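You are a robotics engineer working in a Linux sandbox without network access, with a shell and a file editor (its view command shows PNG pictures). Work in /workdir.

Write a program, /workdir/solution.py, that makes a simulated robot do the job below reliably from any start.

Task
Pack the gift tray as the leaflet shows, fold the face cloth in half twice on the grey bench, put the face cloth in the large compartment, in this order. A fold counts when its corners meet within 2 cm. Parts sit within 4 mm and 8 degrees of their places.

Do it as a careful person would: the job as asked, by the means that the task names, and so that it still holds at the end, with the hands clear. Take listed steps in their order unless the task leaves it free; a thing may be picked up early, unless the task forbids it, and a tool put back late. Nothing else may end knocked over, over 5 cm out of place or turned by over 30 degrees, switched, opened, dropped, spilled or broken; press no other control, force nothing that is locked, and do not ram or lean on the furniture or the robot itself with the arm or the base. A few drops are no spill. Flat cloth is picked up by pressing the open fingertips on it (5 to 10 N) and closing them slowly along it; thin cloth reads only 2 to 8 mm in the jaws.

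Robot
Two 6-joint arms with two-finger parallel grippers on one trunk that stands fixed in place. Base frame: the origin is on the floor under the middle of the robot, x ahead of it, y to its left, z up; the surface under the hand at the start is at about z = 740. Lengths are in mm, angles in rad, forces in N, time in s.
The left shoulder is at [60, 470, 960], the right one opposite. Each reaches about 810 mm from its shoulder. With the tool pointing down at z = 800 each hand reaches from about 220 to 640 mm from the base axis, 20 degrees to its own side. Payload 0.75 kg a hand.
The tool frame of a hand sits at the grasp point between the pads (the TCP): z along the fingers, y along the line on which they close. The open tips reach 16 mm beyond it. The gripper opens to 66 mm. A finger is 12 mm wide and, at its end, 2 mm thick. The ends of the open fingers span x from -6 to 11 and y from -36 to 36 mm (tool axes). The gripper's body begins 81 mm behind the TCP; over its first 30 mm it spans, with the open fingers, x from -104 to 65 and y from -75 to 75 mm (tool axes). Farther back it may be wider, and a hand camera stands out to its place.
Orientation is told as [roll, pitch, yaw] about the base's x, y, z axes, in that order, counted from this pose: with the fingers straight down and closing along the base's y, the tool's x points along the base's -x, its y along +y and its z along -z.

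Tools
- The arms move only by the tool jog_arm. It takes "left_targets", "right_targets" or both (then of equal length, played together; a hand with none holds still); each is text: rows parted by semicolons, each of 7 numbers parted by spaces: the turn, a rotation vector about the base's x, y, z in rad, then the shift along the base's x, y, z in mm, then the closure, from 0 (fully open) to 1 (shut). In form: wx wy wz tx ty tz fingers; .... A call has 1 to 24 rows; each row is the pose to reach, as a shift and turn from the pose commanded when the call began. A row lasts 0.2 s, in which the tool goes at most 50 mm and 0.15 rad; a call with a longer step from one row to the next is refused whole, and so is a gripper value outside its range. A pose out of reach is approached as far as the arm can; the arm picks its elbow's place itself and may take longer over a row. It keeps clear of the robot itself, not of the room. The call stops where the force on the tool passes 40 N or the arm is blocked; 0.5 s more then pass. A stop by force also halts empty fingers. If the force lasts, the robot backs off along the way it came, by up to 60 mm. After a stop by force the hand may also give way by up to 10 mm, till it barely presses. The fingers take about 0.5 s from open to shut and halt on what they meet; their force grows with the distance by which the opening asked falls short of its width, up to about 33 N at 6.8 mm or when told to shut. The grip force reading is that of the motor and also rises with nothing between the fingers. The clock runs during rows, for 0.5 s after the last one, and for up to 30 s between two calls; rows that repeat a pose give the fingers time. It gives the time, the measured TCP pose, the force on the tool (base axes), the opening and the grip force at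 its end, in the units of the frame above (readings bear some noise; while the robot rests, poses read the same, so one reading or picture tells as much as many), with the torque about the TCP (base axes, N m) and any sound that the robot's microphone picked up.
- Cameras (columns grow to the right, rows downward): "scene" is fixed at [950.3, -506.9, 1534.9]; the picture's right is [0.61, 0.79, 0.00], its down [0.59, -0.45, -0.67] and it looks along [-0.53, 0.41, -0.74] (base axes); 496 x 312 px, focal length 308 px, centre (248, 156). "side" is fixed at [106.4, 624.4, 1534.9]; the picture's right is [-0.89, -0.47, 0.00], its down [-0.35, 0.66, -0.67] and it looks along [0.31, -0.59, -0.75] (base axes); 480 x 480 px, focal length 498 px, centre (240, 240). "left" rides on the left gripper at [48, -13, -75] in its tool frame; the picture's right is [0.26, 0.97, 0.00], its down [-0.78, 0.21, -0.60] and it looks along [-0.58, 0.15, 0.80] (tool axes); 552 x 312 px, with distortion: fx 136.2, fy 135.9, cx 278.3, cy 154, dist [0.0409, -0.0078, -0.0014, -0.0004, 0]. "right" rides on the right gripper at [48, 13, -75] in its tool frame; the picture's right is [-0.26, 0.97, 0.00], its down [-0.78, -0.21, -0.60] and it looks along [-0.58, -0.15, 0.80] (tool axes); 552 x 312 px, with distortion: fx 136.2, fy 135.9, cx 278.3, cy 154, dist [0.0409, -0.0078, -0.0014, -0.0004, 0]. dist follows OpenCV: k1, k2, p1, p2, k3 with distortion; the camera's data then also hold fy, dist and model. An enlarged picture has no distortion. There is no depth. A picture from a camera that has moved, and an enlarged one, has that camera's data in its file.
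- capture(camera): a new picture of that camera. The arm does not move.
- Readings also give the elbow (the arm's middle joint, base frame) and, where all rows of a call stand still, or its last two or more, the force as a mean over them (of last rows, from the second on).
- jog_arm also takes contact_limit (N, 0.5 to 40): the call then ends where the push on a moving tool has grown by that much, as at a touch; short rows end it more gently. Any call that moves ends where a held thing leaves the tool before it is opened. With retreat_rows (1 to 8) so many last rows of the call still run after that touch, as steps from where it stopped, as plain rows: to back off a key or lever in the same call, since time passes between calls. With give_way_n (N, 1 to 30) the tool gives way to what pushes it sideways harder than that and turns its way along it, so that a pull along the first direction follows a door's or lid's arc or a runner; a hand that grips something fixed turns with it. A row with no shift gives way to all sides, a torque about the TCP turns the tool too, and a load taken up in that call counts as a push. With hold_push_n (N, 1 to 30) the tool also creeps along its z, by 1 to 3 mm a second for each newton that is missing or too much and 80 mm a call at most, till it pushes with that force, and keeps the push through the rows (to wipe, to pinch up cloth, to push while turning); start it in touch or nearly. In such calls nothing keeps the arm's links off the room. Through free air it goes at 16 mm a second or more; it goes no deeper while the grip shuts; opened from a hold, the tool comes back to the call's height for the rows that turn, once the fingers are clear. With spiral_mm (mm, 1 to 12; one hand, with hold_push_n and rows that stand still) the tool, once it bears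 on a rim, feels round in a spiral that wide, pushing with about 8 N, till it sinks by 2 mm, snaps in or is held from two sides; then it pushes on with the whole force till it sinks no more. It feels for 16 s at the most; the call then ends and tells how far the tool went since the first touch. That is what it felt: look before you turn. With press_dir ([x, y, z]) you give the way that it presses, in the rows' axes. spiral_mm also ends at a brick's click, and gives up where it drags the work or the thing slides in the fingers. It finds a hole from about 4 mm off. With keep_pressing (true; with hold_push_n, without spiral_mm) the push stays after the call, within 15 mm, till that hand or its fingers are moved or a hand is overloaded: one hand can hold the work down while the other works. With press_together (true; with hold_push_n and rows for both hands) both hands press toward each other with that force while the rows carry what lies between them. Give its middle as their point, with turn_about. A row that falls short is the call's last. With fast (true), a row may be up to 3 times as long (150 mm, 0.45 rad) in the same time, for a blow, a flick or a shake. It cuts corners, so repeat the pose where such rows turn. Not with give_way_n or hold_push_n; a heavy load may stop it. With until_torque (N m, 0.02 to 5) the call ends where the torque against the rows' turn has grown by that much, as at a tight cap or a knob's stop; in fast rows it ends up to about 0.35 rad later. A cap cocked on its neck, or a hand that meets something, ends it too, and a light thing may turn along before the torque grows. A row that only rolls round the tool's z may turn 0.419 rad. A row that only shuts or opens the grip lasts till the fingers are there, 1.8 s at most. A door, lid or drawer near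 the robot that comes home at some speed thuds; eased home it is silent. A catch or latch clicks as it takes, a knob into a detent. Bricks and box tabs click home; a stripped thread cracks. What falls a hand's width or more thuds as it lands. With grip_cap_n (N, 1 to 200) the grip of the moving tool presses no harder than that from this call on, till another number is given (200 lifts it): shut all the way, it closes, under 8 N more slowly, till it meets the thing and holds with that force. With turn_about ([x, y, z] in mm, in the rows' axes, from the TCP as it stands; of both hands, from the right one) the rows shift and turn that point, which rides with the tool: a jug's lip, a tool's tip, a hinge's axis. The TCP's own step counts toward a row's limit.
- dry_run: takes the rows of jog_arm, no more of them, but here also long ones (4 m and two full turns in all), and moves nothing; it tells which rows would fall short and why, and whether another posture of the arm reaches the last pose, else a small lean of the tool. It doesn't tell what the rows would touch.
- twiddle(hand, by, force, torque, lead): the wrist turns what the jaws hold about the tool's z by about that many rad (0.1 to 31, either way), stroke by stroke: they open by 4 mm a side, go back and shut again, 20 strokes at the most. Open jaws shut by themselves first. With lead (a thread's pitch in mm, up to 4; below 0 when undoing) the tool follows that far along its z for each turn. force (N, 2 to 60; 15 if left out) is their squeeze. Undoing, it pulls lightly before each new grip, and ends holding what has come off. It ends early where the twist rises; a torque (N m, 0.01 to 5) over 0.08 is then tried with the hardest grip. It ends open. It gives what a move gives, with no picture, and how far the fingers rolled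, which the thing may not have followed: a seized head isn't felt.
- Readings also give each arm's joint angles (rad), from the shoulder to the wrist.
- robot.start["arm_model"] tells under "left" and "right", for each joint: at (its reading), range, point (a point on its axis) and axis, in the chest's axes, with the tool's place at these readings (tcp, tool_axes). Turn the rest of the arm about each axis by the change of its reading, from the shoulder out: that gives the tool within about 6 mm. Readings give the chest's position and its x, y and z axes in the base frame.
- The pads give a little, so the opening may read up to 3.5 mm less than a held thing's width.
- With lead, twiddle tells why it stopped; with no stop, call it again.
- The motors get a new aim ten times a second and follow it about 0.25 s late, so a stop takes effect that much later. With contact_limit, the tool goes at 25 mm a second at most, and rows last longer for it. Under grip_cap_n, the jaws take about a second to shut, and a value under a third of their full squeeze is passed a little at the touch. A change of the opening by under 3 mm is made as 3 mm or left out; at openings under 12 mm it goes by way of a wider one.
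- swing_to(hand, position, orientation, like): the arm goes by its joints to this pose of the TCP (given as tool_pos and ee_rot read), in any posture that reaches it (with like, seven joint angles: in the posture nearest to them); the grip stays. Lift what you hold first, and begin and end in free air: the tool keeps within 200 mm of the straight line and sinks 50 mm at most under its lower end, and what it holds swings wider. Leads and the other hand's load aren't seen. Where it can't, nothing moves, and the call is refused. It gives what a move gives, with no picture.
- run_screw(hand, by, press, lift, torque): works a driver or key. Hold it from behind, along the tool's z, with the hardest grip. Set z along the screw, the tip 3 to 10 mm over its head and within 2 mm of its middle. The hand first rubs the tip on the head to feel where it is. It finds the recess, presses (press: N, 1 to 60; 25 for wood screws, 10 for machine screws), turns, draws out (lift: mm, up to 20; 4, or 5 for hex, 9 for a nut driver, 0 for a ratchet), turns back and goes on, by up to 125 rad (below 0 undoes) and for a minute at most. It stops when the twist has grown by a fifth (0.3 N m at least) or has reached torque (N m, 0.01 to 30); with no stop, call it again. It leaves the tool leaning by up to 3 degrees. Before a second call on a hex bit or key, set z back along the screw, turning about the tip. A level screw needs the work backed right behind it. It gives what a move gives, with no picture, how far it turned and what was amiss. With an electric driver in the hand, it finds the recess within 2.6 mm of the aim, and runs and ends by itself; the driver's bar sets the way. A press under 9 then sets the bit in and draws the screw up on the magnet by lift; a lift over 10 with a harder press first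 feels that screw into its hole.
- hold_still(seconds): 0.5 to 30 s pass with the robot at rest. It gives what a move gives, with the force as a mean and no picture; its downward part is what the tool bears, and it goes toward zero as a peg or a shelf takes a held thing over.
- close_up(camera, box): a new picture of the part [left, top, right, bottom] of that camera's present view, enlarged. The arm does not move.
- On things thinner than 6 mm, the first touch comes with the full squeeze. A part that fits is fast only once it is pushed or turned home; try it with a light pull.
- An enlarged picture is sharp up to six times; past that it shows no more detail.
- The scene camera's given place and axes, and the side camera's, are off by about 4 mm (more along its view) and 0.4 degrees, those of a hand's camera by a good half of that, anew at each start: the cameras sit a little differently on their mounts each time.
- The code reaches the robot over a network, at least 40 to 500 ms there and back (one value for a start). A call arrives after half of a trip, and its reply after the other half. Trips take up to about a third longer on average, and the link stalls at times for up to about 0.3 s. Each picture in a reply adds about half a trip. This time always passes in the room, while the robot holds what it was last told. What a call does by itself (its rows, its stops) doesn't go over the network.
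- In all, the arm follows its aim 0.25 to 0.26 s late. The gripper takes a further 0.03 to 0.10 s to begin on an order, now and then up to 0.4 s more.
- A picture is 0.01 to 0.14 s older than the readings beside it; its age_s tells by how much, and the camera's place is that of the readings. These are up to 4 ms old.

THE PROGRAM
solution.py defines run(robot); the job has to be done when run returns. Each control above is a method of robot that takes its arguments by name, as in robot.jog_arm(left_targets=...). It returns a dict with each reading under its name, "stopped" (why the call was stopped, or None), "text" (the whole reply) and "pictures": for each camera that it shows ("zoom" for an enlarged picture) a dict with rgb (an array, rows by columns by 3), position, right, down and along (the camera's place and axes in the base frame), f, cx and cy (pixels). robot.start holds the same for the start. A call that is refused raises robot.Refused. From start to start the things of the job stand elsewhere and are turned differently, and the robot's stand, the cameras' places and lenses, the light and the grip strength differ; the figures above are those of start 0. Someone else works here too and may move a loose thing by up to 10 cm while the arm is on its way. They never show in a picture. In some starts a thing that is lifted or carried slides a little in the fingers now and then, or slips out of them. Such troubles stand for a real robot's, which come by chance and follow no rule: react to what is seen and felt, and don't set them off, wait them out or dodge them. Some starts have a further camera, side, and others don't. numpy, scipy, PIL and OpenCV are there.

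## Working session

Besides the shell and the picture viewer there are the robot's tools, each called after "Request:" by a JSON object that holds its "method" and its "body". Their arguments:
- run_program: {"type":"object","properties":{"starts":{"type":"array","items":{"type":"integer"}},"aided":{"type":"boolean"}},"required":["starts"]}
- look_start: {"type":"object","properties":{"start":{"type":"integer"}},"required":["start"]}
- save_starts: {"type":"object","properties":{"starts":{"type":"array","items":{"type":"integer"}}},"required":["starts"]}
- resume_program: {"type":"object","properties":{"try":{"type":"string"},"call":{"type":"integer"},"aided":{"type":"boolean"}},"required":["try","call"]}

Start 0 reads:
t: 0.0
left_tool_pos: [311.1, 170.6, 1072.5]
left_ee_rot: [0.009, 0.007, -0.002]
left_wrist_force: [1.1, -0.5, 1.0]
left_wrist_torque: [-0.03, 0.01, -0.03]
left_opening: 65.9
left_grasp_force: 0.0
left_joint angles: [0.874, 0.117, 0.0, 1.384, 0.0, 1.653, 0.871]
left_elbow: [119.9, 397.9, 1251.1]
right_tool_pos: [331.4, -123.8, 1029.0]
right_ee_rot: [-0.01, 0.007, 0.0]
right_wrist_force: [0.0, 0.5, 1.0]
right_wrist_torque: [0.03, -0.06, -0.02]
right_opening: 65.9
right_grasp_force: 0.1
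right_joint angles: [0.906, 0.29, 0.0, 1.288, 0.0, 1.578, 0.906]
right_elbow: [148.1, -358.1, 1231.0]
chest position: [0.0, -0.0, 960.2]
chest axes: [[1.0, 0.0, 0.0], [0.0, 1.0, 0.0], [0.0, 0.0, 1.0]]
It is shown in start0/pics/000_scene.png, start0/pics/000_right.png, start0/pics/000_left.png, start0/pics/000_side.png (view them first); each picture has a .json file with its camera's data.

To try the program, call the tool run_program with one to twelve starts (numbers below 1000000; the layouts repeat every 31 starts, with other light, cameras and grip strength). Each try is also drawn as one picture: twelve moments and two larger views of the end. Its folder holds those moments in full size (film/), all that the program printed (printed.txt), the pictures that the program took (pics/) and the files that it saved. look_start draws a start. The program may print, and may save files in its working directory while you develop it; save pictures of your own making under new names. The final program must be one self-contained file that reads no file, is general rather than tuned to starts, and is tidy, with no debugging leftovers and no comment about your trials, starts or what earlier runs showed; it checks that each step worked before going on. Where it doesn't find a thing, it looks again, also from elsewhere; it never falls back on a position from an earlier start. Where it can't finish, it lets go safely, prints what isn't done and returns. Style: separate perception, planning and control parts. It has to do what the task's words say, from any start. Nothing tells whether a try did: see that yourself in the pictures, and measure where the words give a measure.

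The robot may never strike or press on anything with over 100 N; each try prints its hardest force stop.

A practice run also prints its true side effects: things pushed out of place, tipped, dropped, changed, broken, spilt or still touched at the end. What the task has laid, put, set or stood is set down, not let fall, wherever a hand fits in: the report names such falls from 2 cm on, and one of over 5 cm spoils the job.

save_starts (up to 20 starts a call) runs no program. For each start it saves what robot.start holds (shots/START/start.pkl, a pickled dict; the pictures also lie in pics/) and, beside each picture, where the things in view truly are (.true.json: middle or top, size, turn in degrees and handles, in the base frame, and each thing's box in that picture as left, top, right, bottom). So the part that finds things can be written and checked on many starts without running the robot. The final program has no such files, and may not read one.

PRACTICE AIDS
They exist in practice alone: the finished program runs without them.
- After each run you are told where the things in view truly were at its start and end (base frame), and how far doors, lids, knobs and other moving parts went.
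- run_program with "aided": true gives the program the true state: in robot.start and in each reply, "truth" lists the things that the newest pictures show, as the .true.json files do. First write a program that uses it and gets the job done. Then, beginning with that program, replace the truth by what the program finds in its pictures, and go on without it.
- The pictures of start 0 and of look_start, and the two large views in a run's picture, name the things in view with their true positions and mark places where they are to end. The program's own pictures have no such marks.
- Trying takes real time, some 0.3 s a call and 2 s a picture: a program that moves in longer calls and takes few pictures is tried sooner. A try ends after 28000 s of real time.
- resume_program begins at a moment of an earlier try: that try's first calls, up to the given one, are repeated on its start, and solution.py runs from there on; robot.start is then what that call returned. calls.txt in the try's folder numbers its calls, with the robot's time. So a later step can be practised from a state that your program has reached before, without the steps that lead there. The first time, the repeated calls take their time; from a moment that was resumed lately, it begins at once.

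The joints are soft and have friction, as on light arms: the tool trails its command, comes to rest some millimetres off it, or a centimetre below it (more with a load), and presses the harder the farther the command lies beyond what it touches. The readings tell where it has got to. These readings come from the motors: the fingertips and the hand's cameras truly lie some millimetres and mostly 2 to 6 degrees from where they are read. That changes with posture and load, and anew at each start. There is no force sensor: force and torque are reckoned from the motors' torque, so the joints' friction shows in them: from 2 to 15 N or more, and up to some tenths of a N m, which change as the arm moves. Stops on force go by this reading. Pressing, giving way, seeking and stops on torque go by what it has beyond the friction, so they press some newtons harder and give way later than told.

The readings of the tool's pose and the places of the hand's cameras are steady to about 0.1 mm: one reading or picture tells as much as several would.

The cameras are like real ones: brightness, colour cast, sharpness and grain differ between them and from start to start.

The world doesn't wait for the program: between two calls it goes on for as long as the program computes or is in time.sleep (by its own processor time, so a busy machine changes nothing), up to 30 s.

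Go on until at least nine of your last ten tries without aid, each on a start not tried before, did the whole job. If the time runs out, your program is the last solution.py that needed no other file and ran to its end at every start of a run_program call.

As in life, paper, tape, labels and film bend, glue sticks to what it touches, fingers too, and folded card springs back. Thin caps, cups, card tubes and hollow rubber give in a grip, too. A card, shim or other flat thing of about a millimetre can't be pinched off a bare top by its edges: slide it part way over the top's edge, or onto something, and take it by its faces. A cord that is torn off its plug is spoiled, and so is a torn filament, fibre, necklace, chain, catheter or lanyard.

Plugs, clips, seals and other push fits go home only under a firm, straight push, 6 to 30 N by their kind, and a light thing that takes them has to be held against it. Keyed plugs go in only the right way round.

```bash
cd /workdir; ls -laR . | head -60; nproc; free -g; python3 -c "import numpy, scipy, cv2, PIL; print(numpy.__version__, scipy.__version__, cv2.__version__, PIL.__version__)"; python3 --version
```

```text
.:
total 16
drwxr-xr-x  4 agent agent 4096 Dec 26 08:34 .
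drwxr-xr-x 22 root  root  4096 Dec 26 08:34 ..
drwxr-xr-x  2 agent agent 4096 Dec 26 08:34 pics
drwxr-xr-x  3 agent agent 4096 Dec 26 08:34 start0

./pics:
total 8
drwxr-xr-x 2 agent agent 4096 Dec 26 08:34 .
drwxr-xr-x 4 agent agent 4096 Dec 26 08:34 ..

./start0:
total 12
drwxr-xr-x 3 agent agent 4096 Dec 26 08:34 .
drwxr-xr-x 4 agent agent 4096 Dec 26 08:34 ..
drwxr-xr-x 2 agent agent 4096 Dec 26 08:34 pics

./start0/pics:
total 1064
drwxr-xr-x 2 agent agent   4096 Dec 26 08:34 .
drwxr-xr-x 3 agent agent   4096 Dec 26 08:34 ..
-rw-r--r-- 1 agent agent    273 Jan  1  1970 000_left.json
-rw-r--r-- 1 agent agent 227124 Jan  1  1970 000_left.png
-rw-r--r-- 1 agent agent    276 Jan  1  1970 000_right.json
-rw-r--r-- 1 agent agent 222213 Jan  1  1970 000_right.png
-rw-r--r-- 1 agent agent    195 Jan  1  1970 000_scene.json
-rw-r--r-- 1 agent agent 244994 Jan  1  1970 000_scene.png
-rw-r--r-- 1 agent agent    195 Jan  1  1970 000_side.json
-rw-r--r-- 1 agent agent 361117 Jan  1  1970 000_side.png
2
               total        used        free      shared  buff/cache   available
Mem:               3           0           3           0           0           3
Swap:              0           0           0
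2.3.5 1.16.1 4.12.0 12.3.0
Python 3.13.15
```

View /workdir/start0/pics/000_scene.png

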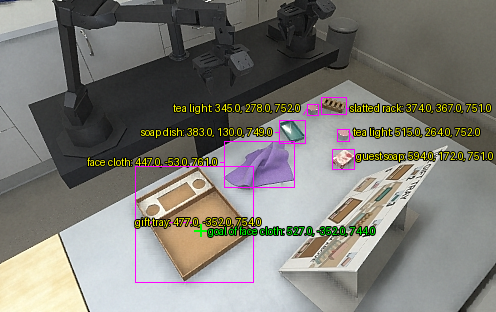

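View /workdir/start0/pics/000_side.png

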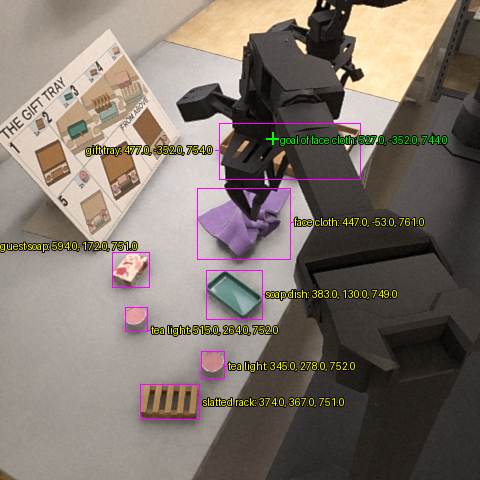

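View /workdir/start0/pics/000_left.png

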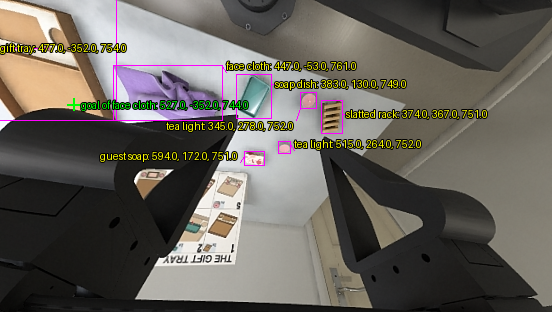

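View /workdir/start0/pics/000_right.png

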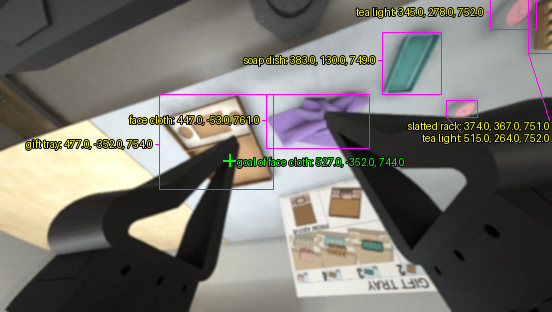

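Request:
{"method": "save_starts", "body": {"starts": [0,1,2,3,4,5,6,7,8,9,10,11,12,13,14,15,16,17,18,19]}}

```text
shots/0: start.pkl, pics/000_scene.true.json, pics/000_right.true.json, pics/000_left.true.json, pics/000_side.true.json
shots/1: start.pkl, pics/000_scene.true.json, pics/000_right.true.json, pics/000_left.true.json, pics/000_side.true.json
shots/2: start.pkl, pics/000_scene.true.json, pics/000_right.true.json, pics/000_left.true.json, pics/000_side.true.json
shots/3: start.pkl, pics/000_scene.true.json, pics/000_right.true.json, pics/000_left.true.json, pics/000_side.true.json
shots/4: start.pkl, pics/000_scene.true.json, pics/000_right.true.json, pics/000_left.true.json, pics/000_side.true.json
shots/5: start.pkl, pics/000_scene.true.json, pics/000_right.true.json, pics/000_left.true.json, pics/000_side.true.json
shots/6: start.pkl, pics/000_scene.true.json, pics/000_right.true.json, pics/000_left.true.json, pics/000_side.true.json
shots/7: start.pkl, pics/000_scene.true.json, pics/000_right.true.json, pics/000_left.true.json, pics/000_side.true.json
shots/8: start.pkl, pics/000_scene.true.json, pics/000_right.true.json, pics/000_left.true.json, pics/000_side.true.json
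shots/9: start.pkl, pics/000_scene.true.json, pics/000_right.true.json, pics/000_left.true.json, pics/000_side.true.json
shots/10: start.pkl, pics/000_scene.true.json, pics/000_right.true.json, pics/000_left.true.json, pics/000_side.true.json
shots/11: start.pkl, pics/000_scene.true.json, pics/000_right.true.json, pics/000_left.true.json, pics/000_side.true.json
shots/12: start.pkl, pics/000_scene.true.json, pics/000_right.true.json, pics/000_left.true.json, pics/000_side.true.json
shots/13: start.pkl, pics/000_scene.true.json, pics/000_right.true.json, pics/000_left.true.json, pics/000_side.true.json
shots/14: start.pkl, pics/000_scene.true.json, pics/000_right.true.json, pics/000_left.true.json, pics/000_side.true.json
shots/15: start.pkl, pics/000_scene.true.json, pics/000_right.true.json, pics/000_left.true.json, pics/000_side.true.json
shots/16: start.pkl, pics/000_scene.true.json, pics/000_right.true.json, pics/000_left.true.json, pics/000_side.true.json
shots/17: start.pkl, pics/000_scene.true.json, pics/000_right.true.json, pics/000_left.true.json, pics/000_side.true.json
shots/18: start.pkl, pics/000_scene.true.json, pics/000_right.true.json, pics/000_left.true.json, pics/000_side.true.json
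shots/19: start.pkl, pics/000_scene.true.json, pics/000_right.true.json, pics/000_left.true.json, pics/000_side.true.json
```

```bash
cd /workdir; cat start0/pics/*.json; ls -R shots | head -40
```

```text
{"position": [263.5, 155.8, 1148.2], "right": [-0.2546, 0.967, 0.0106], "down": [0.78, 0.1989, 0.5932], "along": [0.5716, 0.1593, -0.8049], "f": 136.2, "cx": 278.3, "cy": 154.0, "fy": 135.9, "dist": [0.0409, -0.0078, -0.0014, -0.0004, 0], "model": "radial", "age_s": 0.021}{"position": [284.4, -109.7, 1104.1], "right": [0.2559, 0.9666, -0.0122], "down": [0.78, -0.1989, 0.5933], "along": [0.571, -0.1613, -0.8049], "f": 136.2, "cx": 278.3, "cy": 154.0, "fy": 135.9, "dist": [0.0409, -0.0078, -0.0014, -0.0004, 0], "model": "radial", "age_s": 0.042}{"position": [950.3, -506.9, 1534.9], "right": [0.6116, 0.7911, 0.0], "down": [0.5858, -0.4529, -0.6721], "along": [-0.5317, 0.411, -0.7405], "f": 308.2, "cx": 248.0, "cy": 156.0, "age_s": 0.014}{"position": [106.4, 624.4, 1534.9], "right": [-0.885, -0.4656, 0.0], "down": [-0.3476, 0.6607, -0.6654], "along": [0.3098, -0.5888, -0.7465], "f": 498.4, "cx": 240.0, "cy": 240.0, "age_s": 0.04}shots:
0
1
10
11
12
13
14
15
16
17
18
19
2
3
4
5
6
7
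8
9

shots/0:
pics
start.pkl

shots/0/pics:
000_left.json
000_left.png
000_left.true.json
000_right.json
000_right.png
000_right.true.json
000_scene.json
000_scene.png
000_scene.true.json
000_side.json
000_side.png
000_side.true.json
```

Request:
{"method": "save_starts", "body": {"starts": [20,21,22,23,24,25,26,27,28,29,30]}}

```text
shots/20: start.pkl, pics/000_scene.true.json, pics/000_right.true.json, pics/000_left.true.json, pics/000_side.true.json
shots/21: start.pkl, pics/000_scene.true.json, pics/000_right.true.json, pics/000_left.true.json, pics/000_side.true.json
shots/22: start.pkl, pics/000_scene.true.json, pics/000_right.true.json, pics/000_left.true.json, pics/000_side.true.json
shots/23: start.pkl, pics/000_scene.true.json, pics/000_right.true.json, pics/000_left.true.json, pics/000_side.true.json
shots/24: start.pkl, pics/000_scene.true.json, pics/000_right.true.json, pics/000_left.true.json, pics/000_side.true.json
shots/25: start.pkl, pics/000_scene.true.json, pics/000_right.true.json, pics/000_left.true.json, pics/000_side.true.json
shots/26: start.pkl, pics/000_scene.true.json, pics/000_right.true.json, pics/000_left.true.json, pics/000_side.true.json
shots/27: start.pkl, pics/000_scene.true.json, pics/000_right.true.json, pics/000_left.true.json, pics/000_side.true.json
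shots/28: start.pkl, pics/000_scene.true.json, pics/000_right.true.json, pics/000_left.true.json, pics/000_side.true.json
shots/29: start.pkl, pics/000_scene.true.json, pics/000_right.true.json, pics/000_left.true.json, pics/000_side.true.json
shots/30: start.pkl, pics/000_scene.true.json, pics/000_right.true.json, pics/000_left.true.json, pics/000_side.true.json
```

```bash
cd /workdir; cat shots/0/pics/000_scene.true.json; echo; python3 -c "
import pickle
d=pickle.load(open('shots/0/start.pkl','rb'))
for k,v in d.items():
    if k=='pictures':
        for c,p in v.items(): print(c,{a:(b.shape if a=='rgb' else b) for a,b in p.items()})
    else: print(k,':',v)
"
```

```text
{"time_s": 0.0, "things": [{"name": "soap dish", "centre": [383.0, 130.0, 749.0], "size": [102.0, 58.0, 18.0], "yaw": 165.0, "tilt": 0, "foot_top_z": [740.0, 758.0], "box": [279, 120, 305, 143]}, {"name": "slatted rack", "centre": [374.0, 367.0, 751.0], "size": [88.0, 48.0, 23.0], "yaw": 25.0, "tilt": 0, "foot_top_z": [740.0, 763.0], "box": [321, 97, 346, 114]}, {"name": "guest soap", "centre": [594.0, 172.0, 751.0], "size": [66.0, 44.0, 22.0], "yaw": 94.0, "tilt": 0, "foot_top_z": [740.0, 762.0], "box": [332, 149, 354, 169]}, {"name": "tea light", "centre": [515.0, 264.0, 752.0], "size": [38.0, 38.0, 24.0], "yaw": -93.0, "tilt": 0, "foot_top_z": [740.0, 764.0], "box": [337, 129, 349, 141]}, {"name": "tea light", "centre": [345.0, 278.0, 752.0], "size": [38.0, 38.0, 24.0], "yaw": 81.0, "tilt": 0, "foot_top_z": [740.0, 764.0], "box": [307, 104, 318, 115]}, {"name": "face cloth", "centre": [447.0, -53.0, 761.0], "corners": [[407.0, -193.0, 743.0], [461.0, -181.0, 747.0], [554.0, -18.0, 744.0], [417.0, 51.0, 762.0]], "top_z": 797.0, "own_corners": [[482.0, 15.0, 743.0], [397.0, -36.0, 743.0], [407.0,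 -193.0, 743.0], [554.0, -18.0, 744.0]], "lies_open": 0.35, "box": [224, 141, 294, 187]}, {"name": "grey bench", "top": [682.0, -52.0, 740.0], "size": [1240.0, 790.0], "yaw": -90.0}, {"name": "large compartment", "top": [527.0, -352.0, 744.0], "size": [212.0, 182.0], "yaw": -90.0}, {"name": "gift tray", "centre": [477.0, -352.0, 754.0], "size": [220.0, 290.0, 28.0], "yaw": -90.0, "tilt": 0, "foot_top_z": [740.0, 768.0], "box": [135, 166, 253, 282]}]}
stopped : None
text : t: 0.0
left_tool_pos: [311.1, 170.6, 1072.5]
left_ee_rot: [0.009, 0.007, -0.002]
left_wrist_force: [1.1, -0.5, 1.0]
left_wrist_torque: [-0.03, 0.01, -0.03]
left_opening: 65.9
left_grasp_force: 0.0
left_joint angles: [0.874, 0.117, 0.0, 1.384, 0.0, 1.653, 0.871]
left_elbow: [119.9, 397.9, 1251.1]
right_tool_pos: [331.4, -123.8, 1029.0]
right_ee_rot: [-0.01, 0.007, 0.0]
right_wrist_force: [0.0, 0.5, 1.0]
right_wrist_torque: [0.03, -0.06, -0.02]
right_opening: 65.9
right_grasp_force: 0.1
right_joint angles: [0.906, 0.29, 0.0, 1.288, 0.0, 1.578, 0.906]
right_elbow: [148.1, -358.1, 1231.0]
chest position: [0.0, -0.0, 960.2]
chest axes: [[1.0, 0.0, 0.0], [0.0, 1.0, 0.0], [0.0, 0.0, 1.0]]
t : 0.0
left_tool_pos : [311.1, 170.6, 1072.5]
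left_ee_rot : [0.009, 0.007, -0.002]
left_wrist_force : [1.1, -0.5, 1.0]
left_wrist_torque : [-0.03, 0.01, -0.03]
left_opening : 65.9
left_grasp_force : 0.0
left_joint angles : [0.874, 0.117, 0.0, 1.384, 0.0, 1.653, 0.871]
left_elbow : [119.9, 397.9, 1251.1]
right_tool_pos : [331.4, -123.8, 1029.0]
right_ee_rot : [-0.01, 0.007, 0.0]
right_wrist_force : [0.0, 0.5, 1.0]
right_wrist_torque : [0.03, -0.06, -0.02]
right_opening : 65.9
right_grasp_force : 0.1
right_joint angles : [0.906, 0.29, 0.0, 1.288, 0.0, 1.578, 0.906]
right_elbow : [148.1, -358.1, 1231.0]
chest position : [0.0, -0.0, 960.2]
chest axes : [[1.0, 0.0, 0.0], [0.0, 1.0, 0.0], [0.0, 0.0, 1.0]]
scene {'position': array([ 950.3, -506.9, 1534.9]), 'right': array([0.6116, 0.7911, 0.    ]), 'down': array([ 0.5858, -0.4529, -0.6721]), 'along': array([-0.5317,  0.411 , -0.7405]), 'f': 308.2, 'cx': 248.0, 'cy': 156.0, 'age_s': 0.014, 'rgb': (312, 496, 3)}
right {'position': array([ 284.4, -109.7, 1104.1]), 'right': array([ 0.2559,  0.9666, -0.0122]), 'down': array([ 0.78  , -0.1989,  0.5933]), 'along': array([ 0.571 , -0.1613, -0.8049]), 'f': 136.2, 'cx': 278.3, 'cy': 154.0, 'fy': 135.9, 'dist': array([ 0.0409, -0.0078, -0.0014, -0.0004,  0.    ]), 'model': 'radial', 'age_s': 0.042, 'rgb': (312, 552, 3)}
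left {'position': array([ 263.5,  155.8, 1148.2]), 'right': array([-0.2546,  0.967 ,  0.0106]), 'down': array([0.78  , 0.1989, 0.5932]), 'along': array([ 0.5716,  0.1593, -0.8049]), 'f': 136.2, 'cx': 278.3, 'cy': 154.0, 'fy': 135.9, 'dist': array([ 0.0409, -0.0078, -0.0014, -0.0004,  0.    ]), 'model': 'radial', 'age_s': 0.021, 'rgb': (312, 552, 3)}
side {'position': array([ 106.4,  624.4, 1534.9]), 'right': array([-0.885 , -0.4656,  0.    ]), 'down': array([-0.3476,  0.6607, -0.6654]), 'along': array([ 0.3098, -0.5888, -0.7465]), 'f': 498.4, 'cx': 240.0, 'cy': 240.0, 'age_s': 0.04, 'rgb': (480, 480, 3)}
arm_model : {'left': {'at': [0.87389, 0.11624, 0.0, 1.38405, -0.00035, 1.65335, 0.87127], 'range': [[-3.05433, 3.05433], [-1.81514, 1.22173], [0.0, 0.0], [0.03491, 3.10669], [-3.05433, 3.05433], [-1.8326, 2.19911], [-3.05433, 3.05433]], 'point': [[60.0, 470.0, -48.0], [60.0, 470.0, 0.0], [60.0, 470.0, 0.0], [120.3, 398.0, 291.1], [248.3, 245.0, 305.2], [312.4, 168.5, 312.2], [311.6, 169.5, 207.5]], 'axis': [[0.0, 0.0, -1.0], [0.7668, 0.6419, 0.0], [0.0, 0.0, 0.0], [0.7668, 0.6419, 0.0], [-0.6403, 0.7649, -0.0705], [0.7668, 0.6419, 0.0003], [0.0074, -0.0094, 0.9999]], 'slides': [False, False, False, False, False, False, False], 'tcp': [311.0, 170.4, 112.5], 'tool_axes': [[-1.0, 0.0018, 0.0067], [0.0018, 1.0, 0.0094], [-0.0066, 0.0094, -0.9999]]}, 'right': {'at': [0.90635, 0.2892, 0.0, 1.28805, -0.00035, 1.57743, 0.90583], 'range': [[-3.05433, 3.05433], [-1.81514, 1.22173], [0.0, 0.0], [0.03491, 3.10669], [-3.05433, 3.05433], [-1.8326, 2.19911], [-3.05433, 3.05433]], 'point': [[60.0, -470.0, -48.1], [60.0, -470.0, 0.0], [60.0, -470.0, 0.0], [148.0, -357.7, 270.6], [271.3, -200.3, 269.3], [333.0, -121.5, 268.6], [332.1, -122.7, 163.9]], 'axis': [[0.0, 0.0, 1.0], [-0.7872, 0.6167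, 0.0], [0.0, 0.0, 0.0], [-0.7872, 0.6167, 0.0], [0.6167, 0.7872, -0.0065], [-0.7872, 0.6167, -0.0004], [-0.0078, -0.0107, -0.9999]], 'slides': [False, False, False, False, False, False, False], 'tcp': [331.5, -123.7, 68.9], 'tool_axes': [[-1.0, 0.0004, 0.007], [0.0003, 0.9999, -0.0107], [-0.007, -0.0107, -0.9999]]}}
```

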